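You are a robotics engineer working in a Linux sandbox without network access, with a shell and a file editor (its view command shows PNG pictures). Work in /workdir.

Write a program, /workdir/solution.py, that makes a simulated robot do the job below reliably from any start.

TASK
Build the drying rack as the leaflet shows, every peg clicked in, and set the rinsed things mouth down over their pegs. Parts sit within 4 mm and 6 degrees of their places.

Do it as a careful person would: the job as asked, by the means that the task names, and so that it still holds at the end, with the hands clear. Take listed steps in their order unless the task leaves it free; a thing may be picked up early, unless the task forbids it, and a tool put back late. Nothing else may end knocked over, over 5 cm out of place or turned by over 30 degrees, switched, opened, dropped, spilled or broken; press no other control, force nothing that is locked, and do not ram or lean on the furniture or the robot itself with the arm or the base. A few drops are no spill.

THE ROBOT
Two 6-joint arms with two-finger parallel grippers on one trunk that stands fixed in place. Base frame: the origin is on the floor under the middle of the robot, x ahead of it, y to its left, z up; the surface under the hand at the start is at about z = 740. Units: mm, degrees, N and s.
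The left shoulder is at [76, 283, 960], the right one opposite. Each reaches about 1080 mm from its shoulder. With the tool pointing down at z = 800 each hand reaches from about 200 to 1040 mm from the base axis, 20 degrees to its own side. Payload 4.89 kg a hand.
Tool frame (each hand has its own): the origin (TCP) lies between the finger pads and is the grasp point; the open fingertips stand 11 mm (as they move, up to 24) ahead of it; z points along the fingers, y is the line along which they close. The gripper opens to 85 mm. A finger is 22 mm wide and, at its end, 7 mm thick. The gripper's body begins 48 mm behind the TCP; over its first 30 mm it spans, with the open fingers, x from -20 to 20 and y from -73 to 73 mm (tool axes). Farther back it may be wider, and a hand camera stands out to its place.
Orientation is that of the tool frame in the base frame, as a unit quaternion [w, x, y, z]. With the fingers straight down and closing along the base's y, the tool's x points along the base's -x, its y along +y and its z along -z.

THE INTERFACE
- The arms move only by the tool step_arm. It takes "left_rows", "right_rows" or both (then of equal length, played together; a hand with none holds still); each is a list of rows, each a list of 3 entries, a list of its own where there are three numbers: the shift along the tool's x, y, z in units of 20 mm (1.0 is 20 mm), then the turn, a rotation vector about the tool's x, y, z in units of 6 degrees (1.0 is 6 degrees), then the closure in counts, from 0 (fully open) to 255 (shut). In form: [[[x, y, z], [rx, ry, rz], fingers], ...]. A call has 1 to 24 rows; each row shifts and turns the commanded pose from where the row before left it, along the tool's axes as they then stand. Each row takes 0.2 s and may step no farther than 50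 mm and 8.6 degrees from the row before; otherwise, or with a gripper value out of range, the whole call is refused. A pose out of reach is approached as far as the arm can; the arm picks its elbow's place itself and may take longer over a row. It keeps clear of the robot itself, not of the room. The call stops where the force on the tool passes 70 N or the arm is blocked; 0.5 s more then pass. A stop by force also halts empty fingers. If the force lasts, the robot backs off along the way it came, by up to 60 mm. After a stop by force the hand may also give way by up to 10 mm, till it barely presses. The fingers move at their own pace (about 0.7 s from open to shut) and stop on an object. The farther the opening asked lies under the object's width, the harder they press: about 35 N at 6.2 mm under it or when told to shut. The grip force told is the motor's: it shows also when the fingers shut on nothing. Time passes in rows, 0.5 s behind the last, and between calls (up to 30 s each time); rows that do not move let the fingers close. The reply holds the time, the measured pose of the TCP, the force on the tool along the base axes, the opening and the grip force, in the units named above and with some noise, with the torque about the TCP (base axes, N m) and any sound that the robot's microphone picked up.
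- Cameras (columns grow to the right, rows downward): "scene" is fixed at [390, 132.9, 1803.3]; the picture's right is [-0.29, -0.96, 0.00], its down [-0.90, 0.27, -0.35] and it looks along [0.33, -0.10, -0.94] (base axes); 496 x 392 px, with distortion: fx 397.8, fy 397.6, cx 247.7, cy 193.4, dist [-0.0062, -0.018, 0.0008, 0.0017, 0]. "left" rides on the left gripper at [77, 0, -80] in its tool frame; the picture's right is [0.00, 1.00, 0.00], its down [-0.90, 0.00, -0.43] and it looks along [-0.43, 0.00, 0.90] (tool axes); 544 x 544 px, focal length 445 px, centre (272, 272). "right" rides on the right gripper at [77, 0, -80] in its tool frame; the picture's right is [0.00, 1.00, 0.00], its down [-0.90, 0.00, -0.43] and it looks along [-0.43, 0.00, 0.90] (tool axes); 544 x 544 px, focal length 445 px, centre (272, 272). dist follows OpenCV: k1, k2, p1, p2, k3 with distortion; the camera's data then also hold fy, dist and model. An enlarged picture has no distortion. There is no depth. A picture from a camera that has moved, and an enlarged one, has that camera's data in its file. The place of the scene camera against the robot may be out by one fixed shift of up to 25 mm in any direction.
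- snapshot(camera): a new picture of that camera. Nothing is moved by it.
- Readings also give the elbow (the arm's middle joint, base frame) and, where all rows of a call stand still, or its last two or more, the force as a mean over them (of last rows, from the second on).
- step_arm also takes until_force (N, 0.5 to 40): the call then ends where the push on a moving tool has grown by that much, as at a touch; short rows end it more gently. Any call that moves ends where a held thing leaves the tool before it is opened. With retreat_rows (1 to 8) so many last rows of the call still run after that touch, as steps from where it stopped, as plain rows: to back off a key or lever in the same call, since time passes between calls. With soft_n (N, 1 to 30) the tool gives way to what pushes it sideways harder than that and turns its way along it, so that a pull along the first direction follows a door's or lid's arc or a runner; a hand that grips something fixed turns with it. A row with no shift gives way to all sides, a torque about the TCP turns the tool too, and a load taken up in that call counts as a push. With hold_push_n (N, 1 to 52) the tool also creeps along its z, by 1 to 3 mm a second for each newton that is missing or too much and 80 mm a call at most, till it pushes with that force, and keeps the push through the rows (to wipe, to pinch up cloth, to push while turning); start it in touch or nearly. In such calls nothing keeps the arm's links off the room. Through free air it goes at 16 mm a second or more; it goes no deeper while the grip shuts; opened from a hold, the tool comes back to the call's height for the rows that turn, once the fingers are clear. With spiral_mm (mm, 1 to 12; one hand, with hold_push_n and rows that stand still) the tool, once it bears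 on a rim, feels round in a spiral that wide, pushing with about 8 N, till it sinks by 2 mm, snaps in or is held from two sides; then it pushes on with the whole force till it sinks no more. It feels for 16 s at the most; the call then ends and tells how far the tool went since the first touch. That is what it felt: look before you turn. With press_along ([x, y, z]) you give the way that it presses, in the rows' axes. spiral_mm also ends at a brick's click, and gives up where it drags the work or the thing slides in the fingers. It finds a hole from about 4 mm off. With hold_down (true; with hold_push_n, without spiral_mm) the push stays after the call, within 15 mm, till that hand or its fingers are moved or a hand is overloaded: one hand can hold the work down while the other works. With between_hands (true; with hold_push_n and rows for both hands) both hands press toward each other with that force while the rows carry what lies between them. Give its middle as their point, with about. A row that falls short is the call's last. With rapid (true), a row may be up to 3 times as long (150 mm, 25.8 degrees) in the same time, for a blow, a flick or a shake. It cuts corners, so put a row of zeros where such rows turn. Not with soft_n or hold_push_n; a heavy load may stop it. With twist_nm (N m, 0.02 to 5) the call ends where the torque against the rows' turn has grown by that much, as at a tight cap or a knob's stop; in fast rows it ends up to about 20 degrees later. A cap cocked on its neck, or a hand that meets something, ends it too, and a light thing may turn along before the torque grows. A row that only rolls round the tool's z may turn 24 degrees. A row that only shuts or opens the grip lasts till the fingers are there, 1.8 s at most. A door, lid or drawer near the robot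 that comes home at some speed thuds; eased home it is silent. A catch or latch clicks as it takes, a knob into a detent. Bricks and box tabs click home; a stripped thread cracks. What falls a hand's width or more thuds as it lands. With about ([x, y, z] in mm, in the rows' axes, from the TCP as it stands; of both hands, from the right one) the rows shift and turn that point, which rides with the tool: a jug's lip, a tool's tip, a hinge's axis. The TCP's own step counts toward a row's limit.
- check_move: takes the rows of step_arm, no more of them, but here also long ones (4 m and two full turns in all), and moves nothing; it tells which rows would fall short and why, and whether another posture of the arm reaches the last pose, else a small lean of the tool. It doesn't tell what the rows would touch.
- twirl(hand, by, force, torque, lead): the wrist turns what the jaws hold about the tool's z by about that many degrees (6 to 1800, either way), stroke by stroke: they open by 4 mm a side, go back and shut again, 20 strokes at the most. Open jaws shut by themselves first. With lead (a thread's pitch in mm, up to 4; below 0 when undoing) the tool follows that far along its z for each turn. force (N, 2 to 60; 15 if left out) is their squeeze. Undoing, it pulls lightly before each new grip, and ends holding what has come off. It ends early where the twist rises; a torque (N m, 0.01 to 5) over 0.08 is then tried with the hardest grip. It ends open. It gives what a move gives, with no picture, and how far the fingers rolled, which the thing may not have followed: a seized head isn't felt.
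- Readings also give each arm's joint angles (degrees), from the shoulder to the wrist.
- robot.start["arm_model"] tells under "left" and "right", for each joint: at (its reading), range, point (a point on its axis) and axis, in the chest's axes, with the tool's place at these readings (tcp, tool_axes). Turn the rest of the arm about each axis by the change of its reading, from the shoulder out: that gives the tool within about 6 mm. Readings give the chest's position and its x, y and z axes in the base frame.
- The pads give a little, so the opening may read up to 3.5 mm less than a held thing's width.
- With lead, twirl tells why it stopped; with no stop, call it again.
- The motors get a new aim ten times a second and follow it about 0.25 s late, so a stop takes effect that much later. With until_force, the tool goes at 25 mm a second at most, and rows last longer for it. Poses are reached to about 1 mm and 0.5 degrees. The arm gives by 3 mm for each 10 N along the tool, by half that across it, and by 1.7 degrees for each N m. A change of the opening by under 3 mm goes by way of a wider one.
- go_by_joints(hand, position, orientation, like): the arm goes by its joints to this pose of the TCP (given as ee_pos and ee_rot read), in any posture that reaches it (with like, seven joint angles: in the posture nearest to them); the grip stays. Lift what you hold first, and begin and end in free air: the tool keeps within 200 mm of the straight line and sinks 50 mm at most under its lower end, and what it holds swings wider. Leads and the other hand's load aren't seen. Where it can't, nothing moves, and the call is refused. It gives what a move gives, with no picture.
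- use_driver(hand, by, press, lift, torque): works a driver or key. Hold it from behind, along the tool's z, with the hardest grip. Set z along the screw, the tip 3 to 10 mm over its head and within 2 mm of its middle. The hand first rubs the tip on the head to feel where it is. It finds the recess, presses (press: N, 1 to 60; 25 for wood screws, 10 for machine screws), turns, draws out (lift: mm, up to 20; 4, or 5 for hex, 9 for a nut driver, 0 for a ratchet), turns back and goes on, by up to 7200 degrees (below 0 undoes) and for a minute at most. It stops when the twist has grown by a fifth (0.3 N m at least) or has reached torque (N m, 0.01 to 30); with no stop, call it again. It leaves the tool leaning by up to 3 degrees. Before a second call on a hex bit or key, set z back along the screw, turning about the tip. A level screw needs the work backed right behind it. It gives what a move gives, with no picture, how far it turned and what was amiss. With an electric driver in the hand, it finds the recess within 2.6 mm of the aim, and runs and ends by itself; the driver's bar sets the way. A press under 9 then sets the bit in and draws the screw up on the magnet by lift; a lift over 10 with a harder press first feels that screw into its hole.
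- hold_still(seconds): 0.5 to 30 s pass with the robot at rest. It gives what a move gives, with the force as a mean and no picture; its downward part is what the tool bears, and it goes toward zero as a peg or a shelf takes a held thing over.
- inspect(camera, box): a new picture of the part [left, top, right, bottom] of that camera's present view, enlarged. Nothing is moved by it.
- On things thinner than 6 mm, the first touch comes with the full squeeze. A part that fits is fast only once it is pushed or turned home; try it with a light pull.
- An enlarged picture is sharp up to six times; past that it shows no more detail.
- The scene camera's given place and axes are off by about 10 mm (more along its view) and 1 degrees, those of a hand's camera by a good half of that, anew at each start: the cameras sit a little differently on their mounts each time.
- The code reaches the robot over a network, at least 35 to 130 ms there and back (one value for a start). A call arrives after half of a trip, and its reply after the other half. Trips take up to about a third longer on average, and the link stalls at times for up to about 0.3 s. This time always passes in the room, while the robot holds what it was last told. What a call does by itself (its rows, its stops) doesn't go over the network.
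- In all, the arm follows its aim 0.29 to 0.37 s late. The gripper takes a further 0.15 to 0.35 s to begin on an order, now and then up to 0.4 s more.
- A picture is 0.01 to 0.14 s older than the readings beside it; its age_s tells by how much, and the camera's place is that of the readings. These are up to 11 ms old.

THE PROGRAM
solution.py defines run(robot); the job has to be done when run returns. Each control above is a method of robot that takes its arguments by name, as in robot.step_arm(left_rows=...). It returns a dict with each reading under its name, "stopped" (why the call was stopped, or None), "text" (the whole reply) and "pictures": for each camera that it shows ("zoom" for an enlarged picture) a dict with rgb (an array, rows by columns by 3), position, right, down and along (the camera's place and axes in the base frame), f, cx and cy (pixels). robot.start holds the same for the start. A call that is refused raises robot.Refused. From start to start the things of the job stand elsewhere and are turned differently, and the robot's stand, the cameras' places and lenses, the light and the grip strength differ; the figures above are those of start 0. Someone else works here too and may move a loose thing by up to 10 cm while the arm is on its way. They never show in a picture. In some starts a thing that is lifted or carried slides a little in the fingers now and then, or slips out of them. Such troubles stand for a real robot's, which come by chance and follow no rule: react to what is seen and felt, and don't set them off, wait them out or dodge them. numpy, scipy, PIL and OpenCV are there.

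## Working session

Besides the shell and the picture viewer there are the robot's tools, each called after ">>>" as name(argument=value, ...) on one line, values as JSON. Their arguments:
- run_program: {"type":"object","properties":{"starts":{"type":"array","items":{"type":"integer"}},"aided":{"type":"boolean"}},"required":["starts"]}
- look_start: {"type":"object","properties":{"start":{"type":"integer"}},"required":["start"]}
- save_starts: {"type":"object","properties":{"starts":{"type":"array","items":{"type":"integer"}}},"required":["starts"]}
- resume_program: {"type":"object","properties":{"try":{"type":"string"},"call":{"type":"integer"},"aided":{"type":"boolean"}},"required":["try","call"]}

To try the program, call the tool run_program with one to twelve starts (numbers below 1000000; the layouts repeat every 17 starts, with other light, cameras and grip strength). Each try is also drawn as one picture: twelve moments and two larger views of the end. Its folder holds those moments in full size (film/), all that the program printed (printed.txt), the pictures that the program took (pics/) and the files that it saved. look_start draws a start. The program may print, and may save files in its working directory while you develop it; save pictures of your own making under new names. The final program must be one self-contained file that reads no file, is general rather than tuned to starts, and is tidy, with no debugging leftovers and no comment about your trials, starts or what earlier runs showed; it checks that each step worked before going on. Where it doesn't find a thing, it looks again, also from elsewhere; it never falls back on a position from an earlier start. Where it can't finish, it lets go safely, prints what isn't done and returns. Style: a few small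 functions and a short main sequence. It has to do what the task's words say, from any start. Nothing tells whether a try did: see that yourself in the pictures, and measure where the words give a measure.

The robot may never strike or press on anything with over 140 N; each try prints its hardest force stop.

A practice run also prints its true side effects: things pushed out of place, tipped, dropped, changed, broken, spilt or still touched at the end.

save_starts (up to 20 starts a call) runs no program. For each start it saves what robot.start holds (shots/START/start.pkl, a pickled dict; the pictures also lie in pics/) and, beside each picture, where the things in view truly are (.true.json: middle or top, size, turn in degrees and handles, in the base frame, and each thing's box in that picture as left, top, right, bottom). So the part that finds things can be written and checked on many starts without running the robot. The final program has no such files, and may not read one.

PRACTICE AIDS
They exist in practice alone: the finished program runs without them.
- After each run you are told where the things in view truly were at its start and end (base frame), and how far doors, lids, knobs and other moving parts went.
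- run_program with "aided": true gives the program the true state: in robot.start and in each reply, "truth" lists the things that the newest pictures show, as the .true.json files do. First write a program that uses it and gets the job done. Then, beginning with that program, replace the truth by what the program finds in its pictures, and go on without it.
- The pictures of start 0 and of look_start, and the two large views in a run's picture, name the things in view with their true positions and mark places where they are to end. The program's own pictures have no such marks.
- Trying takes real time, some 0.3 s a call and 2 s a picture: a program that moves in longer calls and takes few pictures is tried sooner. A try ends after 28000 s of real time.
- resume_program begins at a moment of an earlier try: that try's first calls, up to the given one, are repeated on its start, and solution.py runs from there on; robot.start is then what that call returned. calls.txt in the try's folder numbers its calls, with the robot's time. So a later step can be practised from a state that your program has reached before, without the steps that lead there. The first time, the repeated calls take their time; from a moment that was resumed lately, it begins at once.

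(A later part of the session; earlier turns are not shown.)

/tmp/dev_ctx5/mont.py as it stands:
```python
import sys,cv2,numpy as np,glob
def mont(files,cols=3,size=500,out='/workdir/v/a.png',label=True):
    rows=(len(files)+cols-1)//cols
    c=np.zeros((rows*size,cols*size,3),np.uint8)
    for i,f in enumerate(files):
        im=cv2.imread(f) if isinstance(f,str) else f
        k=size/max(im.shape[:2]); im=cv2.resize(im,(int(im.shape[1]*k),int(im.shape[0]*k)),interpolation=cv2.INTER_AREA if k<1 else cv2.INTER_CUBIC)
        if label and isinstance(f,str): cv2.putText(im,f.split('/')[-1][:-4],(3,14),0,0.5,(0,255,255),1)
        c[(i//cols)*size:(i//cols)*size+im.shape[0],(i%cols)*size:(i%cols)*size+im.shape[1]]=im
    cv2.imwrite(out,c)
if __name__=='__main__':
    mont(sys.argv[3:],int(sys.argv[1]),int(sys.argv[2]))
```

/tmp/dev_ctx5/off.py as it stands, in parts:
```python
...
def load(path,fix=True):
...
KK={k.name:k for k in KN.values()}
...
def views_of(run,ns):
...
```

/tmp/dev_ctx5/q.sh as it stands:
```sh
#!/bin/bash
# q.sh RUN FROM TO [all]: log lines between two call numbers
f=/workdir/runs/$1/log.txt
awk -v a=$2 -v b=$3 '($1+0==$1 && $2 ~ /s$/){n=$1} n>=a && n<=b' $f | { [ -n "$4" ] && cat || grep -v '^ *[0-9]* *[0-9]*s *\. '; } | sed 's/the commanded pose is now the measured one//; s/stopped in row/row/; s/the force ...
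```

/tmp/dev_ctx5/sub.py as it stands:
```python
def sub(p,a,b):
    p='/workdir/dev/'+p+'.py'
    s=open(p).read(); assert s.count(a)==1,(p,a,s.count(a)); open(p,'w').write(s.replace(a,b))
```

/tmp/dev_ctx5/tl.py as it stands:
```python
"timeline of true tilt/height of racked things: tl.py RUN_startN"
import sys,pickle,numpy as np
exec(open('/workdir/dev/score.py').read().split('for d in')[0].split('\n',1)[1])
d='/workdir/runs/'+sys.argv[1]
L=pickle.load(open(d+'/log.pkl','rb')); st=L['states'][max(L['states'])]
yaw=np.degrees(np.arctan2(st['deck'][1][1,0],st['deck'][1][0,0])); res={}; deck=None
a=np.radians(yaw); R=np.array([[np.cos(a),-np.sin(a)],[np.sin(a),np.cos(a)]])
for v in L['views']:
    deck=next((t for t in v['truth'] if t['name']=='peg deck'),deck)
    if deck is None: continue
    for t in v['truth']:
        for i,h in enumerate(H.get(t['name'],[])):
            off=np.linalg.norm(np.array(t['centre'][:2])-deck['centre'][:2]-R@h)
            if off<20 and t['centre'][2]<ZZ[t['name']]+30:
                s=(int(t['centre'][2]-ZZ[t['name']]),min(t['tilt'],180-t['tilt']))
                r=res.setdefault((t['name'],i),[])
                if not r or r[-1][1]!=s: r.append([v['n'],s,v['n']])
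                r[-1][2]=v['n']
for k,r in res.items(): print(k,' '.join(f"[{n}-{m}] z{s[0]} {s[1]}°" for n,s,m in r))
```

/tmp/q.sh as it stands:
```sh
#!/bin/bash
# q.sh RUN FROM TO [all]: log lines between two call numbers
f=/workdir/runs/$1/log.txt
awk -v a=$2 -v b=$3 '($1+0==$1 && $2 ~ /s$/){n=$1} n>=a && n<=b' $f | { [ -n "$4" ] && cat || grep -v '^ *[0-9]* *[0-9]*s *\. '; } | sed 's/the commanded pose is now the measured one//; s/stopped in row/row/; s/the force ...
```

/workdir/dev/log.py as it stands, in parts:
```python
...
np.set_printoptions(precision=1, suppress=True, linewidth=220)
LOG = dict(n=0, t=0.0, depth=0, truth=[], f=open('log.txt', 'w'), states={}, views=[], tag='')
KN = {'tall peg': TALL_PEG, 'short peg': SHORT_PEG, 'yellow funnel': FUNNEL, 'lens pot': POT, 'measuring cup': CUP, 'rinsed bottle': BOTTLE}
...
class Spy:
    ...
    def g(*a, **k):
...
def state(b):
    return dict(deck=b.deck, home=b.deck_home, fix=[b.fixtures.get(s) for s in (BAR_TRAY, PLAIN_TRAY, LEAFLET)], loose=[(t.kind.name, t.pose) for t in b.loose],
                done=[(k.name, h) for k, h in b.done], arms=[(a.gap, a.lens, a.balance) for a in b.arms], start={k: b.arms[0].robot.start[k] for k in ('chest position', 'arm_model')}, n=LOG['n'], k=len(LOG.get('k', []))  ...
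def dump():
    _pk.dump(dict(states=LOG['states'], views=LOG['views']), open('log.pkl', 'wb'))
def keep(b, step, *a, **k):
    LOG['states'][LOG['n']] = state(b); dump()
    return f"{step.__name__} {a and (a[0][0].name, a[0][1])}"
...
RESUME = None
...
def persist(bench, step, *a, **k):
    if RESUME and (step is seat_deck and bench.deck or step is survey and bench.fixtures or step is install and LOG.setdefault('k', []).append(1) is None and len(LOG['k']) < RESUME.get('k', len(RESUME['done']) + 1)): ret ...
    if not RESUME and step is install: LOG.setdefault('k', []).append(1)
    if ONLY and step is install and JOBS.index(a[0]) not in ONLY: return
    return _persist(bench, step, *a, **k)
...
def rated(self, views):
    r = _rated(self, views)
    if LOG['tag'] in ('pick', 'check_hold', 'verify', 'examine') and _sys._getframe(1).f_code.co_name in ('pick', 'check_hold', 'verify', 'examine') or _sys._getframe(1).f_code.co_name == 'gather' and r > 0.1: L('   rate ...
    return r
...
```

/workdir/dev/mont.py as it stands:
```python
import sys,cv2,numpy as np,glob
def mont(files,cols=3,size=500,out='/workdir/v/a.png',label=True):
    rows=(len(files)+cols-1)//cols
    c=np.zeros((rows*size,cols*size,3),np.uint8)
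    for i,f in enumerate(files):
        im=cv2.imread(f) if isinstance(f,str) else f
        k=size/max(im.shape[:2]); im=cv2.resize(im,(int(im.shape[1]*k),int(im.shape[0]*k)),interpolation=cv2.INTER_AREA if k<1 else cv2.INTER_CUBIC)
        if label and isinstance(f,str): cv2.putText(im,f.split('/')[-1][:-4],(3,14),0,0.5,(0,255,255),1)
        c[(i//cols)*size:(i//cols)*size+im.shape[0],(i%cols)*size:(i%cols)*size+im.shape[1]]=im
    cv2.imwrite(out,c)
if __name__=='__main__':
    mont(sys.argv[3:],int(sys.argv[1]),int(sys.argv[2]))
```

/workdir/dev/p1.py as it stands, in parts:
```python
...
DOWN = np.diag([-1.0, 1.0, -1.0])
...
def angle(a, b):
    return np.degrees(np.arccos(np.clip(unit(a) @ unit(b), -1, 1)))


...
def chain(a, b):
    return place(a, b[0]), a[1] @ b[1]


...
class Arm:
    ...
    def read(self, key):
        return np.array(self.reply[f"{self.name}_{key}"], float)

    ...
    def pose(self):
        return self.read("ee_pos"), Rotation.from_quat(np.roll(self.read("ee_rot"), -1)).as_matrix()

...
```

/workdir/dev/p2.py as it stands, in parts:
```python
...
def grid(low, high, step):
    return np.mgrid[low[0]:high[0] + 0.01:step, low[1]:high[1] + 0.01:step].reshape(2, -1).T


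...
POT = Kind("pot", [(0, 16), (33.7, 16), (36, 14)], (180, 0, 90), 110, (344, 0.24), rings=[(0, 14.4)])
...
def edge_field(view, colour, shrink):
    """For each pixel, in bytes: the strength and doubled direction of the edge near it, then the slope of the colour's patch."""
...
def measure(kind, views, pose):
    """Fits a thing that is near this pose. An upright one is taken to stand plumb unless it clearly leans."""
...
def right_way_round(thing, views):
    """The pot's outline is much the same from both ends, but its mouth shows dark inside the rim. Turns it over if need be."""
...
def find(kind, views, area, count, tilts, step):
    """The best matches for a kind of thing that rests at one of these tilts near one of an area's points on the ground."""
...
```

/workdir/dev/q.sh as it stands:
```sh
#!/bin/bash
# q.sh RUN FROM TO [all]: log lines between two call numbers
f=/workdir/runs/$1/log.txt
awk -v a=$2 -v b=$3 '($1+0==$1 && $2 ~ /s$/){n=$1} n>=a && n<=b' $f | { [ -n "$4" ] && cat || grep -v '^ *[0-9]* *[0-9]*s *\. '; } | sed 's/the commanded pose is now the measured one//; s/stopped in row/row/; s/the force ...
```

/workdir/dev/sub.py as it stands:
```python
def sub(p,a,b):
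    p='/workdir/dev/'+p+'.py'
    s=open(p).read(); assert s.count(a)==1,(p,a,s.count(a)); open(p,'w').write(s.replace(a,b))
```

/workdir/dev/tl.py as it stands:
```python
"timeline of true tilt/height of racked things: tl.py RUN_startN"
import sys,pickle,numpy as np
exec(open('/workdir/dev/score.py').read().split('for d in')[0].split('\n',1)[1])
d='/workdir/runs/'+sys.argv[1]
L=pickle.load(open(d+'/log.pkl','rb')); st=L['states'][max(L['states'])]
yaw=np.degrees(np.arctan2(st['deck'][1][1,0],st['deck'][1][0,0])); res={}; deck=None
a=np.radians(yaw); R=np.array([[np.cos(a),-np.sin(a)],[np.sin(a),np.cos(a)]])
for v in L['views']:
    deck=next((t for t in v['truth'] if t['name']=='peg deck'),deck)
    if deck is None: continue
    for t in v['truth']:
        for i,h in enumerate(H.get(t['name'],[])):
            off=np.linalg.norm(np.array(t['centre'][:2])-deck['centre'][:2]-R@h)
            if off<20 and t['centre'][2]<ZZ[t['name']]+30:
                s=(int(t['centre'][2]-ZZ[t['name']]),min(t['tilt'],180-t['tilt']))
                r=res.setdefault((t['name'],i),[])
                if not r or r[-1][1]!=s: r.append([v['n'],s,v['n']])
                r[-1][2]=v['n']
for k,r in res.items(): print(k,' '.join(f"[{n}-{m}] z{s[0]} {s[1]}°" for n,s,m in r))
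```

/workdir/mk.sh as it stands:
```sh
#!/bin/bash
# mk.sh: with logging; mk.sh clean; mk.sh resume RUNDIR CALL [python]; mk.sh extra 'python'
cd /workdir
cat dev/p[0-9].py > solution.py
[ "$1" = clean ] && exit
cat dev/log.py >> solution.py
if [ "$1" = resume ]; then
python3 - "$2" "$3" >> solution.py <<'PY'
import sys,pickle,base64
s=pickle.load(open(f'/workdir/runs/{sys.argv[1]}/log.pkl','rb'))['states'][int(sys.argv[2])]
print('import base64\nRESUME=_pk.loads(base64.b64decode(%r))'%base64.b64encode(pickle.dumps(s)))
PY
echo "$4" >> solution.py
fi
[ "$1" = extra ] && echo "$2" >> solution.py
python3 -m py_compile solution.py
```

```bash
cd /workdir; python3 - <<'E'
exec(open('dev/sub.py').read())
sub('log',"or step is install and LOG.setdefault('k', []).append(1) is None and len(LOG['k']) < RESUME.get('k', len(RESUME['done']) + 1)): return\n    if not RESUME and step is install: LOG.setdefault('k', []).append(1)","or step is install and LOG['k'] < RESUME.get('k', len(RESUME['done']) + 1)): return")
sub('log',"k=len(LOG.get('k', [])) + (not RESUME or 'went' in LOG))","k=LOG['k'])")
sub('log',"LOG = dict(n=0,","LOG = dict(k=0, n=0,")
sub('log',"    LOG['states'][LOG['n']] = state(b); dump()","    LOG['k'] += step is install\n    LOG['states'][LOG['n']] = state(b); dump()")
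E
cat > /tmp/e1.py <<'E'
exec(open('dev/off.py').read())
C=[c for c in pickle.load(open('/tmp/closes.pkl','rb')) if c[3] in sys.argv[1].split(',')]
B=None
for c in C:
    if c[3]=='short peg' and c[1]=='verify': continue
    V=views_of(c[0],c[2]); kind=KK[c[3]]; t=c[4]; p=np.array(t['centre'],float)
    area=np.pad(grid(p-18,p+18,3),((0,0),(0,1))); area[:,2]=t['foot_top_z'][0]
    f=find(kind,V,area,1,kind.tilts,3)[0]; g=right_way_round(f,V)
    wrong=right_way_round(measure(kind,V,chain(g.pose,(0*Z,DOWN))),V) if kind is POT else g
    print(c[3],t['tilt'],round(angle(f.axis,Z)),round(angle(g.axis,Z)),round(angle(wrong.axis,Z)),f'{g.rated(V):.2f}',np.round(g.pose[0]-p,1),end=' | ')
    edge_field.cache_clear()
E
python3 /tmp/e1.py pot,funnel > /tmp/o1.txt & python3 /tmp/e1.py "short peg" > /tmp/o2.txt; wait; cat /tmp/o1.txt; echo; cat /tmp/o2.txt
```

```text
funnel 0 0 0 0 1.00 [ 0.   0.1 -0. ] | funnel 0 0 0 0 0.79 [-1.1  0.2  0. ] | pot 0 180 180 180 0.76 [-0.2  1.   0.1] | pot 180 0 0 0 0.73 [-1.   0.5  0.3] | funnel 0 0 0 0 1.06 [ 0.  -0.1 -0.5] | funnel 0 0 0 0 0.93 [-0.  -1.1  0.1] | pot 0 180 180 180 1.08 [ 0.4 -0.5  0.8] | pot 0 180 180 180 1.04 [ 0.1 -0.5  0.2] | pot 180 0 0 0 0.84 [ 0.3 -0.8  0.4] | funnel 0 0 0 0 1.05 [ 0.1 -1.5  0.2] | funnel 0 0 0 0 0.90 [ 0.9 -0.2  0.7] | pot 0 180 180 180 1.13 [ 0.4 -1.   0.3] | pot 180 0 0 0 1.00 [ 1.  -1.1  0. ] | funnel 0 0 0 0 1.10 [-1.5  0.1 -0.5] | funnel 0 0 0 0 0.94 [-0.8  0.8  0. ] | pot 0 180 180 180 1.22 [-1.   0.2 -0.4] | pot 180 0 0 0 0.87 [-0.2  0.1  0.7] | funnel 0 0 0 0 1.03 [-0.4 -0.8 -0.2] | funnel 0 0 0 0 0.90 [-0.6 -0.5 -0.2] | pot 0 180 180 180 0.94 [-0.4 -0.9 -0.1] | pot 180 0 0 0 0.73 [ 0.6 -0.3  0.7] | funnel 0 0 0 0 1.09 [0.4 0.3 0.1] | funnel 0 0 0 0 0.95 [ 0.6  0.2 -0.2] | pot 0 180 180 180 1.23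 [ 0.4 -0.2  0.1] | pot 180 0 0 0 0.97 [ 0.4 -0.   0.9] | funnel 0 0 0 0 0.80 [-0.3  1.   0.7] | funnel 0 0 0 0 0.84 [0.4 0.6 0.2] | pot 0 180 180 180 0.97 [-0.3 -0.2  0.9] | pot 180 0 0 0 0.78 [-0.   0.5  0.3] | funnel 0 1 1 1 0.95 [ 0.5  0.2 -0.4] | funnel 0 0 0 0 0.80 [-0.3  0.3  0.3] | pot 0 180 180 180 0.99 [ 0.  -0.9 -0.1] | pot 0 180 180 180 1.05 [ 0.3 -0.5 -0.4] | pot 180 0 0 0 0.97 [-0.3 -0.3  0.5] | funnel 0 0 0 0 1.01 [-1.2 -0.7 -0.2] | funnel 0 0 0 0 0.90 [-0.9 -0.8  0.4] | pot 0 180 180 180 0.92 [-1.3 -0.   0.3] | pot 180 0 0 0 1.05 [-0.5 -0.9  0.9] | funnel 0 0 0 0 0.98 [1.  0.3 0.7] | funnel 0 0 0 0 0.95 [-0.5 -1.1  0. ] | pot 0 180 180 180 0.84 [-0.9  0.3  0.8] | pot 180 0 0 0 0.84 [ 0.2 -0.3  0.1] | funnel 0 0 0 0 0.92 [ 0.4 -0.  -0.2] | funnel 0 0 0 0 0.92 [ 0.2  0.3 -0. ] | pot 0 180 180 180 1.07 [0.1 0.1 0. ] | pot 180 0 0 0 0.91 [0.6 0.2 0.4] | funnel 0 1 1 1 0.69 [-1.3  0.1  0.1] | funnel 0 2 2 2 0.82 [-0.9  0.2 -0.5] | pot 0 180 180 180 0.94 [-0.9  0.1 -0.3] | pot 180 0 0 0 1.00 [-0.1 -0.2 -0.2] | funnel 0 0 0 0 1.02 [ 0.2 -0.1  0.3] | funnel 0 0 0 0 0.85 [ 0.2 -0.9  0.1] | pot 0 180 180 180 0.90 [ 0.3 -0.4 -0.4] | pot 180 0 0 0 0.92 [0.6 0.3 0.9] | funnel 0 0 0 0 0.88 [-1.5 -0.2  0.4] | funnel 0 2 2 2 0.85 [-0.7 -0.2 -0.9] | pot 0 180 180 180 1.16 [-1.2  0.  -0.2] | pot 180 0 0 0 1.02 [-0.7 -0.5 -0.1] | funnel 0 0 0 0 0.78 [-0.7  0.2  0.9] | funnel 0 0 0 0 0.80 [-0.7  0.4  0.9] | funnel 0 0 0 0 0.90 [-1.2  0.2 -0.1] | pot 0 180 180 180 0.92 [-0.6 -0.8 -0.2] | pot 180 0 0 0 0.88 [-0.  -0.1  0.7] | 
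short peg 0 0 0 0 0.96 [0.4 0.  0.6] | short peg 0 0 0 0 0.90 [ 0.4 -0.1  0.3] | short peg 0 0 0 0 0.78 [ 0.5 -0.2  0.9] | short peg 0 0 0 0 0.99 [-0.5  0.5 -0.2] | short peg 0 0 0 0 0.93 [-0.5 -0.4  1.2] | short peg 0 0 0 0 0.83 [-0.5 -0.5  0.6] | short peg 0 0 0 0 0.98 [ 0.5 -0.4 -0.7] | short peg 0 0 0 0 0.95 [ 0.6 -0.2  1. ] | short peg 95 94 94 94 1.00 [ 0.4 -0.4  0.3] | short peg 95 95 95 95 1.14 [0.  0.3 0.9] | short peg 0 0 0 0 1.01 [ 0.2 -0.3  0.5] | short peg 0 0 0 0 1.04 [ 0.6 -0.1  1. ] | short peg 95 94 94 94 1.07 [ 1.  -0.7  1.1] | short peg 95 95 95 95 1.19 [ 0.7 -0.1  0.6] | short peg 0 0 0 0 0.92 [-0.3 -0.1  0.2] | short peg 0 0 0 0 1.03 [0.1 0.3 0.4] | short peg 0 0 0 0 0.99 [-0.6 -0.2  0.5] | short peg 0 0 0 0 0.85 [ 0.2 -0.1  0.3] | short peg 0 0 0 0 0.97 [ 0.4 -0.1  0.1] | short peg 95 95 95 95 1.23 [ 0.3 -0.5  0. ] | short peg 95 95 95 95 1.27 [ 0.2 -0.3  0.3] | short peg 0 0 0 0 0.90 [ 0.3 -0.3 -0.1] | short peg 95 95 95 95 1.25 [0.1 0.2 0.2] | short peg 95 94 94 94 1.24 [-0.3  0.4  0.6] | short peg 95 94 94 94 1.27 [-0.1 -0.3  0.4] | short peg 95 94 94 94 1.07 [0.2 0.2 0.5] | short peg 0 0 0 0 0.90 [-0.3  0.1  0.2] | short peg 0 0 0 0 0.87 [-0.5  0.6  1. ] | short peg 95 94 94 94 0.98 [-0.3 -0.   0.3] | short peg 95 95 95 95 1.03 [-0.4 -0.2  1. ] | short peg 0 0 0 0 0.83 [-0.6 -0.4 -0.4] | short peg 0 0 0 0 0.78 [-0.5  0.   0.1] | short peg 57 58 58 58 0.79 [ 0.1  0.2 -0.6] | short peg 95 95 95 95 1.19 [-0.   0.7 -0.1] | short peg 0 0 0 0 0.99 [ 0.2 -0.4 -0.1] | short peg 0 0 0 0 0.99 [-0.9 -0.2 -0.1] | short peg 0 0 0 0 1.13 [-0.2 -0.6  0.5] | short peg 0 0 0 0 0.86 [ 0.2 -0.8  0.4] | short peg 0 0 0 0 1.06 [ 0.4 -0.4  0.7] | short peg 0 0 0 0 1.13 [ 0.6 -0.3  0.9] | short peg 95 94 94 94 1.08 [ 0.5 -0.8  0.8] | short peg 95 95 95 95 1.19 [0.2 0.1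 0.3] | short peg 0 0 0 0 0.99 [-0.2  0.4  0.6] | short peg 0 0 0 0 0.98 [-0.1  0.6  0.4] | short peg 0 0 0 0 0.97 [0.  0.5 0.7] | short peg 0 0 0 0 0.78 [-0.4  0.3 -0.6] | short peg 0 0 0 0 0.97 [-0.4 -0.2 -0.7] | short peg 0 0 0 0 1.06 [-0.5 -0.1 -1.2] | short peg 0 0 0 0 0.88 [0.1 0.1 0.2] | short peg 0 0 0 0 0.95 [0.7 0.2 0.4] | short peg 0 0 0 0 0.93 [0.2 0.6 0.3] | short peg 95 95 95 95 1.22 [0.9 0.2 0.3] | short peg 0 0 0 0 0.91 [-0.1 -0.5  0.9] | short peg 0 0 0 0 0.81 [ 0.  -0.4  0.6] | short peg 95 95 95 95 1.23 [-0.7  0.   0.4] | short peg 0 0 0 0 0.87 [-0.3 -0.1  0.3] | short peg 0 0 0 0 0.94 [ 0.2 -0.5  0.7] | short peg 0 0 0 0 0.96 [-0.1 -0.5 -0.4] | short peg 0 0 0 0 0.97 [-0.2 -0.5  0.4] | 
```

```bash
cd /workdir; ./mk.sh extra 'MISFITS=(0.3,0.7,0.9)'
```

```text
(no output)
```

>>> run_program(starts=[52,58,53,56,59,61,63], aided=true)

```text
start 52: the program ran to its end; ended at 1562 s after 837 calls; force stops 0; side effects: none; picture: runs/027_start52/film.png
truly, at the start (base frame, mm): drip tray middle [615.0, -88.0, 748.0], turned -90.0 degrees; peg deck middle [502.0, 252.0, 765.0], turned -59.0 degrees; rinsed bottle middle [456.0, -382.0, 780.0], turned -82.0 degrees; rinsed bottle middle [448.0, -100.0, 780.0], turned -17.0 degrees; rinsed bottle middle [461.0, -236.0, 780.0], turned -126.0 degrees; rinsed bottle middle [687.0, -533.0, 780.0], turned 82.0 degrees; measuring cup middle [692.0, -313.0, 765.0], turned 76.0 degrees; yellow funnel middle [640.0, -404.0, 772.0], turned 120.0 degrees; lens pot middle [840.0, -476.0, 758.0], turned 138.0 degrees; tall peg middle [766.0, 320.0, 765.0], turned -79.0 degrees; tall peg middle [813.0, 193.0, 749.0], turned -74.0 degrees; tall peg middle [826.0, 222.0, 771.0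], turned 98.0 degrees; tall peg middle [741.0, 141.0, 775.0], turned 169.0 degrees; short peg middle [760.0, 365.0, 756.0], turned -128.0 degrees; short peg middle [806.0, 155.0, 756.0], turned 16.0 degrees; short peg middle [844.0, 155.0, 756.0], turned 40.0 degrees
truly, at the end (base frame, mm): drip tray middle [616.0, -88.0, 748.0], turned -90.0 degrees; peg deck middle [618.0, -88.0, 763.0], turned -90.0 degrees; rinsed bottle middle [662.0, -57.0, 804.0], turned -67.0 degrees; rinsed bottle middle [662.0, 2.0, 804.0], turned -74.0 degrees; rinsed bottle middle [661.0, -118.0, 804.0], turned -144.0 degrees; rinsed bottle middle [662.0, -178.0, 804.0], turned 118.0 degrees; measuring cup middle [578.0, -8.0, 781.0], turned -16.0 degrees; yellow funnel middle [578.0, -87.0, 788.0], turned 150.0 degrees; lens pot middle [577.0, -168.0, 778.0], turned -88.0 degrees; tall peg middle [662.0, -118.0, 783.0], turned -12.0 degrees; tall peg middle [662.0, -178.0, 783.0], turned 30.0 degrees; tall peg middle [662.0, -58.0, 783.0], turned 68.0 degrees; tall peg middle [662.0, 2.0, 783.0], turned 171.0 degrees; short peg middle [578.0, -8.0, 768.0], turned -158.0 degrees; short peg middle [578.0, -168.0, 768.0], turned 60.0 degrees; job tray middle [635.0, -363.0, 746.0], turned -78.0 degrees

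start 58: the program ran to its end; ended at 1493 s after 816 calls; force stops 0; side effects: none; picture: runs/027_start58/film.png
truly, at the start (base frame, mm): drip tray middle [665.0, -138.0, 748.0], turned -90.0 degrees; peg deck middle [585.0, 226.0, 765.0], turned -27.0 degrees; rinsed bottle middle [663.0, -568.0, 780.0], turned 61.0 degrees; rinsed bottle middle [492.0, -167.0, 780.0], turned -123.0 degrees; rinsed bottle middle [847.0, -578.0, 780.0], turned -19.0 degrees; rinsed bottle middle [875.0, -439.0, 780.0], turned -66.0 degrees; measuring cup middle [406.0, -327.0, 761.0], turned -28.0 degrees; yellow funnel middle [516.0, -313.0, 768.0], turned 23.0 degrees; lens pot middle [601.0, -425.0, 762.0], turned -167.0 degrees; tall peg middle [751.0, 351.0, 771.0], turned -12.0 degrees; tall peg middle [895.0, 178.0, 771.0], turned -137.0 degrees; tall peg middle [820.0, 176.0, 771.0], turned 91.0 degrees; tall peg middle [539.0, -3.0, 771.0], turned -127.0 degrees; short peg middle [867.0, 310.0, 756.0], turned -26.0 degrees; short peg middle [769.0, -83.0, 756.0], turned 29.0 degrees; short peg middle [877.0, 124.0, 756.0], turned 112.0 degrees
truly, at the end (base frame, mm): drip tray middle [666.0, -139.0, 748.0], turned -90.0 degrees; peg deck middle [666.0, -141.0, 763.0], turned -90.0 degrees; rinsed bottle middle [709.0, -111.0, 804.0], turned 115.0 degrees; rinsed bottle middle [711.0, -50.0, 804.0], turned 13.0 degrees; rinsed bottle middle [709.0, -171.0, 804.0], turned 29.0 degrees; rinsed bottle middle [709.0, -231.0, 804.0], turned 86.0 degrees; measuring cup middle [625.0, -61.0, 781.0], turned 77.0 degrees; yellow funnel middle [626.0, -141.0, 788.0], turned 34.0 degrees; lens pot middle [625.0, -221.0, 778.0], turned 37.0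 degrees; tall peg middle [710.0, -111.0, 783.0], turned -36.0 degrees; tall peg middle [709.0, -231.0, 783.0], turned -167.0 degrees; tall peg middle [710.0, -171.0, 783.0], turned 71.0 degrees; tall peg middle [710.0, -51.0, 783.0], turned -138.0 degrees; short peg middle [626.0, -61.0, 768.0], turned 49.0 degrees; short peg middle [625.0, -221.0, 768.0], turned 153.0 degrees; job tray middle [685.0, -413.0, 746.0], turned 0.0 degrees

start 53: the program ran to its end; ended at 1577 s after 820 calls; force stops 0; side effects: none; picture: runs/027_start53/film.png
truly, at the start (base frame, mm): drip tray middle [715.0, -88.0, 748.0], turned -90.0 degrees; peg deck middle [601.0, 247.0, 765.0], turned 13.0 degrees; rinsed bottle middle [675.0, -547.0, 780.0], turned 153.0 degrees; rinsed bottle middle [609.0, -359.0, 784.0], turned -155.0 degrees; rinsed bottle middle [750.0, -375.0, 784.0], turned -166.0 degrees; rinsed bottle middle [701.0, -326.0, 784.0], turned 63.0 degrees; measuring cup middle [573.0, -148.0, 761.0], turned 46.0 degrees; yellow funnel middle [949.0, -388.0, 768.0], turned -131.0 degrees; lens pot middle [465.0, -107.0, 758.0], turned -95.0 degrees; tall peg middle [851.0, 389.0, 749.0], turned 2.0 degrees; tall peg middle [940.0, 196.0, 771.0], turned 98.0 degrees; tall peg middle [662.0, 108.0, 775.0], turned -45.0 degrees; tall peg middle [892.0, 199.0, 771.0], turned -135.0 degrees; short peg middle [928.0, 149.0, 756.0], turned -47.0 degrees; short peg middle [872.0, 381.0, 756.0], turned 132.0 degrees; short peg middle [825.0, -136.0, 756.0], turned 179.0 degrees
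truly, at the end (base frame, mm): drip tray middle [713.0, -87.0, 748.0], turned -91.0 degrees; peg deck middle [714.0, -85.0, 763.0], turned -91.0 degrees; rinsed bottle middle [757.0, -56.0, 804.0], turned 48.0 degrees; rinsed bottle middle [759.0, 5.0, 804.0], turned 36.0 degrees; rinsed bottle middle [756.0, -175.0, 804.0], turned -175.0 degrees; rinsed bottle middle [758.0, -115.0, 804.0], turned -32.0 degrees; measuring cup middle [675.0, -5.0, 781.0], turned -145.0 degrees; yellow funnel middle [674.0, -85.0, 788.0], turned -110.0 degrees; lens pot middle [673.0, -165.0, 778.0], turned 155.0 degrees; tall peg middle [757.0, -176.0, 783.0], turned 21.0 degrees; tall peg middle [758.0, -116.0, 783.0], turned 107.0 degrees; tall peg middle [758.0, 4.0, 783.0], turned -46.0 degrees; tall peg middle [758.0, -56.0, 783.0], turned -156.0 degrees; short peg middle [673.0, -165.0, 768.0], turned -1.0 degrees; short peg middle [674.0, -85.0, 768.0], turned 93.0 degrees; short peg middle [674.0, -5.0, 768.0], turned -171.0 degrees

start 56: the program ran to its end; ended at 1535 s after 803 calls; force stops 0; side effects: none; picture: runs/027_start56/film.png
truly, at the start (base frame, mm): drip tray middle [615.0, 12.0, 748.0], turned -90.0 degrees; peg deck middle [570.0, 446.0, 765.0], turned 108.0 degrees; rinsed bottle middle [645.0, -248.0, 784.0], turned 75.0 degrees; rinsed bottle middle [803.0, -300.0, 780.0], turned 119.0 degrees; rinsed bottle middle [717.0, -381.0, 780.0], turned -65.0 degrees; measuring cup middle [398.0, -291.0, 761.0], turned -4.0 degrees; yellow funnel middle [429.0, -3.0, 768.0], turned -97.0 degrees; lens pot middle [448.0, -231.0, 758.0], turned 83.0 degrees; tall peg middle [758.0, 477.0, 771.0], turned -38.0 degrees; tall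 peg middle [721.0, 115.0, 771.0], turned -140.0 degrees; tall peg middle [812.0, 262.0, 771.0], turned -7.0 degrees; tall peg middle [474.0, 83.0, 771.0], turned -71.0 degrees; short peg middle [609.0, 247.0, 760.0], turned 57.0 degrees; short peg middle [592.0, 176.0, 747.0], turned 157.0 degrees; short peg middle [565.0, 247.0, 760.0], turned -105.0 degrees; job tray middle [635.0, -263.0, 746.0], turned -78.0 degrees
truly, at the end (base frame, mm): drip tray middle [616.0, 12.0, 748.0], turned -90.0 degrees; peg deck middle [616.0, 12.0, 763.0], turned -90.0 degrees; rinsed bottle middle [661.0, -79.0, 804.0], turned 151.0 degrees; rinsed bottle middle [661.0, -18.0, 804.0], turned 118.0 degrees; rinsed bottle middle [659.0, 102.0, 804.0], turned -111.0 degrees; rinsed bottle middle [661.0, 42.0, 804.0], turned -84.0 degrees; measuring cup middle [575.0, 92.0, 781.0], turned 75.0 degrees; yellow funnel middle [576.0, 11.0, 788.0], turned -87.0 degrees; lens pot middle [576.0, -69.0, 778.0], turned -23.0 degrees; tall peg middle [660.0, -18.0, 783.0], turned -86.0 degrees; tall peg middle [660.0, 42.0, 783.0], turned -150.0 degrees; tall peg middle [661.0, -78.0, 783.0], turned -26.0 degrees; tall peg middle [660.0, 102.0, 783.0], turned -71.0 degrees; short peg middle [576.0, 12.0, 768.0], turned 26.0 degrees; short peg middle [577.0, -68.0, 768.0], turned 121.0 degrees; short peg middle [576.0, 91.0, 768.0], turned -125.0 degrees
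Trouble: stopped in row 24 (right hand): the held thing left the tool; the commanded pose is now the measured one.

start 59: the program ran to its end; ended at 1582 s after 886 calls; force stops 0; side effects: none; picture: runs/027_start59/film.png
truly, at the start (base frame, mm): drip tray middle [615.0, -88.0, 748.0], turned -90.0 degrees; peg deck middle [619.0, 349.0, 765.0], turned 86.0 degrees; rinsed bottle middle [416.0, -217.0, 780.0], turned -44.0 degrees; rinsed bottle middle [803.0, -397.0, 780.0], turned -125.0 degrees; rinsed bottle middle [564.0, -389.0, 784.0], turned 67.0 degrees; rinsed bottle middle [604.0, -287.0, 784.0], turned -136.0 degrees; measuring cup middle [482.0, -92.0, 761.0], turned -163.0 degrees; yellow funnel middle [489.0, -481.0, 772.0], turned -159.0 degrees; lens pot middle [661.0, -360.0, 762.0], turned 99.0 degrees; tall peg middle [833.0, 275.0, 749.0], turned 48.0 degrees; tall peg middle [788.0, 398.0, 771.0], turned 9.0 degrees; tall peg middle [827.0, 364.0, 771.0], turned -81.0 degrees; tall peg middle [824.0, 244.0, 771.0], turned 94.0 degrees; short peg middle [841.0, 326.0, 756.0], turned 63.0 degrees; short peg middle [722.0, 44.0, 756.0], turned -101.0 degrees; short peg middle [807.0, 156.0, 756.0], turned 28.0 degrees
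truly, at the end (base frame, mm): drip tray middle [616.0, -88.0, 748.0], turned -90.0 degrees; peg deck middle [614.0, -89.0, 763.0], turned -90.0 degrees; rinsed bottle middle [658.0, 2.0, 804.0], turned 103.0 degrees; rinsed bottle middle [659.0, -179.0, 804.0], turned -24.0 degrees; rinsed bottle middle [659.0, -58.0, 804.0], turned 144.0 degrees; rinsed bottle middle [658.0, -119.0, 804.0], turned -5.0 degrees; measuring cup middle [575.0, -8.0, 781.0], turned -105.0 degrees; yellow funnel middle [575.0, -88.0, 788.0], turned -108.0 degrees; lens pot middle [574.0, -168.0, 778.0], turned -47.0 degrees; tall peg middle [658.0, -179.0, 783.0], turned -1.0 degrees; tall peg middle [658.0, 1.0, 783.0], turned -20.0 degrees; tall peg middle [658.0, -119.0, 783.0], turned -120.0 degrees; tall peg middle [658.0, -59.0, 783.0], turned 65.0 degrees; short peg middle [574.0, -169.0, 768.0], turned 22.0 degrees; short peg middle [574.0, -9.0, 768.0], turned -61.0 degrees; job tray middle [569.0, -379.0, 746.0], turned -80.0 degrees
Trouble: the fingers did not close on the thing.

start 61: the program ran to its end; ended at 1312 s after 696 calls; force stops 0; side effects: none; picture: runs/027_start61/film.png
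truly, at the start (base frame, mm): drip tray middle [615.0, -88.0, 748.0], turned -90.0 degrees; peg deck middle [540.0, 277.0, 765.0], turned -21.0 degrees; rinsed bottle middle [821.0, -373.0, 780.0], turned -140.0 degrees; rinsed bottle middle [721.0, -409.0, 784.0], turned -94.0 degrees; rinsed bottle middle [517.0, -557.0, 780.0], turned 8.0 degrees; rinsed bottle middle [838.0, -447.0, 780.0], turned -155.0 degrees; measuring cup middle [636.0, -321.0, 765.0], turned -97.0 degrees; yellow funnel middle [395.0, -200.0, 768.0], turned -97.0 degrees; lens pot middle [478.0, -88.0, 758.0], turned 62.0 degrees; tall peg middle [817.0, 311.0, 771.0], turned 16.0 degrees; tall peg middle [785.0, 400.0, 771.0], turned 60.0 degrees; tall peg middle [489.0, 87.0, 771.0], turned 157.0 degrees; tall peg middle [790.0, 210.0, 771.0], turned -12.0 degrees; short peg middle [844.0, 228.0, 756.0], turned -130.0 degrees; short peg middle [572.0, 95.0, 756.0], turned -144.0 degrees; short peg middle [766.0, 320.0, 751.0], turned -176.0 degrees
truly, at the end (base frame, mm): drip tray middle [615.0, -89.0, 748.0], turned -90.0 degrees; peg deck middle [614.0, -91.0, 763.0], turned -90.0 degrees; rinsed bottle middle [658.0, -121.0, 804.0], turned -31.0 degrees; rinsed bottle middle [657.0, -61.0, 804.0], turned -57.0 degrees; rinsed bottle middle [657.0, 0.0, 804.0], turned -147.0 degrees; rinsed bottle middle [658.0, -180.0, 804.0], turned 6.0 degrees; measuring cup middle [573.0, -10.0, 781.0], turned 157.0 degrees; yellow funnel middle [574.0, -91.0, 788.0], turned -77.0 degrees; lens pot middle [575.0, -171.0, 778.0], turned -2.0 degrees; tall peg middle [659.0, -180.0, 783.0], turned -27.0 degrees; tall peg middle [658.0, -60.0, 783.0], turned 21.0 degrees; tall peg middle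 [657.0, 0.0, 783.0], turned 157.0 degrees; tall peg middle [658.0, -120.0, 783.0], turned -33.0 degrees; short peg middle [574.0, -91.0, 768.0], turned -120.0 degrees; short peg middle [574.0, -11.0, 768.0], turned -153.0 degrees; short peg middle [575.0, -171.0, 768.0], turned -1.0 degrees

start 63: the program ran to its end; ended at 2537 s after 1349 calls; force stops 0; side effects: none; picture: runs/027_start63/film.png
truly, at the start (base frame, mm): drip tray middle [665.0, -188.0, 748.0], turned -90.0 degrees; peg deck middle [551.0, 156.0, 764.0], turned 77.0 degrees; rinsed bottle middle [433.0, -376.0, 780.0], turned -167.0 degrees; rinsed bottle middle [738.0, -384.0, 784.0], turned -37.0 degrees; rinsed bottle middle [966.0, -457.0, 780.0], turned -106.0 degrees; rinsed bottle middle [741.0, -509.0, 784.0], turned -54.0 degrees; measuring cup middle [873.0, -469.0, 761.0], turned -35.0 degrees; yellow funnel middle [508.0, -325.0, 768.0], turned -2.0 degrees; lens pot middle [446.0, -464.0, 758.0], turned -102.0 degrees; tall peg middle [679.0, 44.0, 775.0], turned -176.0 degrees; tall peg middle [871.0, 60.0, 771.0], turned -73.0 degrees; tall peg middle [888.0, 138.0, 771.0], turned -45.0 degrees; tall peg middle [722.0, 278.0, 771.0], turned -55.0 degrees; short peg middle [705.0, 199.0, 760.0], turned 2.0 degrees; short peg middle [897.0, 199.0, 756.0], turned 149.0 degrees; short peg middle [579.0, 9.0, 760.0], turned -22.0 degrees
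truly, at the end (base frame, mm): drip tray middle [667.0, -184.0, 748.0], turned -90.0 degrees; peg deck middle [669.0, -182.0, 763.0], turned -90.0 degrees; rinsed bottle middle [714.0, -151.0, 804.0], turned -111.0 degrees; rinsed bottle middle [714.0, -271.0, 804.0], turned 167.0 degrees; rinsed bottle middle [713.0, -212.0, 804.0], turned 64.0 degrees; measuring cup middle [629.0, -102.0, 781.0], turned 26.0 degrees; yellow funnel middle [630.0, -182.0, 788.0], turned 8.0 degrees; lens pot middle [629.0, -261.0, 778.0], turned -47.0 degrees; tall peg middle [714.0, -271.0, 783.0], turned -47.0 degrees; tall peg middle [713.0, -211.0, 783.0], turned -75.0 degrees; tall peg middle [713.0, -151.0, 783.0], turned -84.0 degrees; short peg middle [630.0, -262.0, 768.0], turned 118.0 degrees; short peg middle [629.0, -102.0, 768.0], turned -32.0 degrees; job tray middle [685.0, -463.0, 746.0], turned -78.0 degrees
Trouble: the deck does not sit in the tray.
Trouble: the drip tray does not show whole.
Trouble: the tall peg has been moved.
Trouble: the tall peg has been moved.
Trouble: stopped in row 20 (left hand): the held thing left the tool; the commanded pose is now the measured one.
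```

```bash
cd /workdir; python3 dev/score.py 027; for d in runs/027_*; do echo $d true_ups $(grep -c "true_up" $d/log.txt) $(grep "misfit" $d/log.txt | awk '{printf "%s ",$4}'); done; grep -n "!!" runs/027_*/log.txt | cut -c6-170 | sed 's/; the commanded.*//; s/log.txt:[0-9]*://'
```

```text
027_start52 14 t0.0 t0.0 t0.0 t0.0 B0.0 B1.0 B1.0 B0.0 s0.0 s0.0 s0.0 C0.0 F1.0 P1.0
027_start53 14 t1.0 t0.6 t0.6 t0.6 B0.4 B1.4 B0.5 B1.2 s0.9 s0.4 s0.5 C0.4 F0.4 P0.5
027_start56 14 t0.6 t0.3 t0.3 t0.5 B0.5 B1.2 B0.9 B1.3 s0.9 s0.2 s0.6 C0.6 F0.8 P0.9
027_start58 14 t0.1 t0.1 t0.1 t0.9 B1.4 B1.0 B1.0 B0.9 s0.1 s0.0 s0.9 C1.1 F0.0 P0.9
027_start59 14 t0.1 t0.0 t0.0 t0.1 B1.0 B1.4 B0.0 B0.9 s0.1 s0.0 s0.1 C1.5 F1.4 P1.0
027_start61 14 t0.6 t0.7 t0.7 t0.6 B0.6 B0.8 B0.5 B1.0 s0.8 s0.4 s0.5 C1.4 F0.4 P0.5
027_start63 14 t0.9 t0.8 t0.8 t0.9 B0.9 B1.4 B0.3 B0.9 s0.6 s0.2 s0.6 C0.6 F1.0 P1.3
runs/027_start52 true_ups 7 0.30 0.67 0.19 0.16 0.13 0.21 0.14 0.14 0.21 0.36 0.21 0.18 0.11 0.17 0.19 0.15 0.43 0.32 0.39 0.06 0.41 0.19 0.34 0.05 0.22 0.26 0.13 0.37 0.19 0.08 0.17
runs/027_start53 true_ups 6 0.21 0.19 0.19 0.18 0.15 0.10 0.37 1.47 0.43 0.23 0.29 0.29 0.34 0.13 0.25 0.19 0.10 0.20 0.06 0.32 0.23 0.22 0.24 0.36 0.09 0.25 0.30 0.18 0.13 0.19
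runs/027_start56 true_ups 1 0.28 0.19 0.24 0.19 0.22 0.23 0.06 0.09 0.16 0.11 0.23 0.15 0.14 0.08 0.37 0.30 0.27 0.16 0.13 0.23 0.23 0.20 0.21 0.29 0.18
runs/027_start58 true_ups 7 0.04 0.34 0.52 0.23 0.24 0.15 0.21 0.14 0.29 0.22 0.20 0.44 0.26 0.06 0.09 0.13 0.25 0.11 0.56 0.19 0.30 0.28 0.21 0.30 0.16 0.32 0.13 0.31 0.14 0.18 0.21
runs/027_start59 true_ups 5 0.28 0.25 0.19 0.18 0.17 0.20 0.16 0.25 0.30 0.17 0.18 0.35 0.35 0.01 0.04 0.06 0.35 0.24 0.18 0.31 0.24 0.26 0.36 0.10 0.21 0.22 0.27 0.18 0.18
runs/027_start61 true_ups 0 0.18 0.22 0.29 0.14 0.21 0.12 0.19 0.24 0.13 0.20 0.14 0.13 0.13 0.13 0.24 0.04 0.12 0.23 0.15 0.29 0.25 0.19 0.20 0.04
runs/027_start63 true_ups 12 0.37 0.77 0.72 0.15 0.23 0.22 0.25 0.07 0.13 0.42 0.31 0.30 0.24 0.93 0.29 0.38 0.33 0.11 0.08 0.06 0.21 0.33 0.07 0.34 0.42 0.37 0.27 0.12 0.30 0.16 0.35 0.16 0.24 0.08 0.35 0.27
027_start56/ 406   745s   !! hand_over stopped in row 24 (right hand): the held thing left the tool
027_start56/ 461   842s    !! examine the bottle is not where it was seen
027_start59/ 609  1098s    !! take the fingers did not close on the thing
027_start59/ 609  1098s   !! pick the fingers did not close on the thing
027_start63/  58   106s   !! seat_deck the deck does not sit in the tray
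027_start63/ 106   183s   !! seat_deck the drip tray does not show whole
027_start63/ 225   418s   !! pick the tall peg has been moved
027_start63/ 291   550s   !! pick the tall peg has been moved
027_start63/ 348   651s    !! examine the cup is not where it was seen
027_start63/ 525   991s   !! set_on_rack stopped in row 20 (left hand): the held thing left the tool
```

```bash
cd /workdir; grep -n "misfit 1.47" runs/027_start53/log.txt; n=$(grep "misfit 1.47" runs/027_start53/log.txt | awk '{print $1}'); W=190 dev/q.sh 027_start53 $((n-24)) $((n+22)) all | cut -c1-190
```

```text
478: 349   668s      misfit 1.47 [-5.7  1.6  0.4] 0.0
 325   606s      . left 3 {} [ 638.3 -142.9  850. ] F [ 0.2  0.  -0.1] gap 31.2
 325   606s  verify 
 326   610s     . left 10 {} [ 628.3 -184.4  892.2] F [0.7 0.9 0.3] gap 85.3
 328   614s     . left 18 {} [ 693.3 -148.9  900.8] F [0.4 0.3 0.5] gap 85.3
 329   614s      rated 0.83 short peg [ 678.2 -166.9  768.5] tilt 0 err [0.2 0.1 0.5] ttilt 0
 329   614s      misfit 0.37 [ 1.3 -0.4  0.5] 0.0
 329   614s   true_up 
 330   620s      . left 19 {} [ 429.6  540.1 1052. ] F [-0.5  0.7  0.2] gap 85.3
 331   623s      . right 13 {} [ 677.6 -166.6  917.1] F [ 0.4 -0.6  0. ] gap 85.2
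 332   623s    follow_deck 
 332   623s     = deck [717.5 -87.5 760. ] yaw -89.9 tilt 0.0 | true [717.0, -87.0, 763.0] -90.0 0 cpu 0.1
 332   623s    pick 
 333   626s       . right 3 {} [ 677.9 -167.4  871.2] F [-0.1 -0.1 -0.5] gap 30.6
 334   626s        rated 0.44 short peg [ 678.2 -167.   768.4] tilt 0 err [0.2 0.  0.4] ttilt 0
 334   626s     take short peg [ 678.2 -167.   768.4] tilt 0 err [0.2 0.  0.4] ttilt 0
 335   630s        . right 2 {'until_force': 8} [ 678.2 -166.4  799.2] F [-0.6  0.5 -0.1] gap 30.6
 336   631s        . right 1 {'until_force': 5} [ 678.2 -167.4  791.2] F [ 0.2 -0.4  0.1] gap 30.6
 337   632s        . right 1 {} [ 678.1 -167.3  791.2] F [-0.9  1.2  0.4] gap 12.3
 337   632s      = right held [ 0.   0.  22.8] ax [  0.    0.  -57.3] short peg [ 678.2 -167.2  768.4] tilt 0 err [ 0.2 -0.2  0.4] ttilt 1 gap 12.3 cpu 0.0
 338   633s      . right 1 {'until_force': 6} [ 678.3 -167.1  791.3] F [1.3 0.  0. ] gap 12.3
 339   634s      . right 1 {'until_force': 6} [ 677.5 -167.4  791.2] F [ 0.5 -0.2 -0.2] gap 12.3
 339   634s    press_peg seat [ 677.7 -167.5  790.8]
 340   637s       > right {'hold_push_n': 16} [ 677.8 -167.2  790.8] F [-1.3 -0.7 15. ] gap 12.3 | 
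 341   654s       > right {'hold_push_n': 22, 'spiral_mm': 3} [ 672.4 -166.   789.8] F [ 3.4 -7.5  7.8] gap 12.3 | the right tool went since the first touch: [-5.4, 1.3, -1.1]
 342   657s       > right {'hold_push_n': 32} [ 672.9 -165.1  787. ] F [-2.5 -7.5 32.3] gap 12.3 | 
 342   657s    let_go 
 343   659s       . right 1 {} [ 672.9 -165.1  787.3] F [ 0.1 -0.3  0. ] gap 30.3
 344   660s       . right 2 {} [ 669.7 -162.8  784.2] F [-1.2 -0.2  0.1] gap 30.3
 345   662s       . right 3 {} [ 670.8 -162.7  853.6] F [ 0.4 -1.   0.3] gap 30.3
 346   664s     . right 6 {} [ 637.4 -134.6  890.9] F [0.8 0.2 0.8] gap 85.1
 348   668s     . right 17 {} [ 699.6 -214.8  892.1] F [-0.1 -0.8  0.4] gap 85.1
 349   668s      rated 0.76 short peg [ 672.  -165.9  768.4] tilt 0 err [-0.   0.1  0.4] ttilt 1
 349   668s      misfit 1.47 [-5.7  1.6  0.4] 0.0
 349   668s   true_up 
 350   673s      . right 14 {} [ 671.8 -166.3  915.9] F [-0.4  0.1 -0.2] gap 85.1
 351   673s    follow_deck 
 351   673s     = deck [713.  -86.7 760. ] yaw -90.8 tilt 0.0 | true [713.0, -86.0, 763.0] -91.0 0 cpu 0.1
 351   673s    pick 
 352   675s       . right 3 {} [ 671.5 -165.3  871.1] F [-0.9  0.7  0.5] gap 30.3
 353   675s        rated 0.79 short peg [ 671.9 -166.1  768.4] tilt 0 err [-0.1 -0.1  0.4] ttilt 1
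 353   675s     take short peg [ 671.9 -166.1  768.4] tilt 0 err [-0.1 -0.1  0.4] ttilt 1
 354   679s        . right 2 {'until_force': 8} [ 672.2 -166.1  799.2] F [ 0.  -0.4 -0.3] gap 30.3
 355   680s        . right 1 {'until_force': 5} [ 672.3 -166.1  790.9] F [ 0.1 -0.5 -0.3] gap 30.3
 356   682s        . right 1 {} [ 672.2 -166.   791. ] F [-0.3  0.5  1.1] gap 12.1
 356   682s      = right held [ 0.2  0.  22.5] ax [  0.    0.  -57.3] short peg [ 672.1 -166.   768.5] tilt 0 err [0.1 0.  0.5] ttilt 0 gap 12.1 cpu 0.0
 356   682s    press_peg seat [ 672.  -166.1  790.5]
 357   684s       > right {'hold_push_n': 16} [ 672.4 -166.   790.7] F [-1.5 -0.3 17. ] gap 12.1 | 
 358   701s       > right {'hold_push_n': 22, 'spiral_mm': 3} [ 672.5 -164.1  789.6] F [-6.8 -2.1  8. ] gap 12.1 | the right tool went since the first touch: [-0.1, 1.9, -1.2]
 359   704s       > right {'hold_push_n': 32} [ 674.2 -163.7  787.3] F [-10.3  -3.1  31.7] gap 12.1 | 
 359   704s    let_go 
 360   706s       . right 1 {} [ 674.8 -164.   787.6] F [ 0.4 -0.4  0.6] gap 30.4
 361   708s       . right 2 {} [ 674.4 -163.9  785.2] F [-0.5 -0.3 -0.5] gap 30.4
 362   709s       . right 3 {} [ 674.  -163.9  853.1] F [-0.8 -0.6 -0.9] gap 30.4
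 363   711s     . right 6 {} [ 633.  -133.   892.5] F [0.4 0.  1.3] gap 85.1
 365   716s     . right 17 {} [ 692.9 -213.   891.3] F [-0.7  1.  -0.1] gap 85.1
 366   716s      rated 0.73 short peg [ 672.8 -164.8  768.5] tilt 0 err [-0.2 -0.8  0.5] ttilt 2
 366   716s      misfit 0.43 [0.9 1.4 0.5] 0.0
 366   716s   = short peg [ 671.8 -166.1  768. ] tilt 0 err [-1.2 -2.1  0. ] ttilt 2 cpu 3.9
 366   716s persist install ('bottle', 0)
 366   716s  examine bottle [ 609.  -359.9  784.5]
 367   721s     . right 16 {} [ 622.1 -467.1  940. ] F [ 0.9 -0.2  0. ] gap 85.1
 369   726s     . right 21 {} [ 502.  -371.6  939.2] F [0.2 0.8 0.4] gap 85.1
 370   726s      rated 0.88 bottle [ 609.1 -359.9  784. ] tilt 180 err [ 0.1 -0.9 -0. ] ttilt 0
 370   726s   = bottle [ 609.1 -359.9  784. ] tilt 180 err [ 0.1 -0.9 -0. ] ttilt 0 rated 0.88 cpu 1.4
 370   726s  plan 
 370   726s   = right w18 at [ 609.1 -359.9  805.9] tilt 0 gap 51.5 cost 0 -> left w18 at [758.2   2.7 845.1] tilt 0 gap 51.5 cost 0 cpu 0.4
 370   726s  pick 
 371   730s     . right 9 {} [ 610.1 -360.2  885.1] F [ 0.1 -0.3 -0.8] gap 51.4
```

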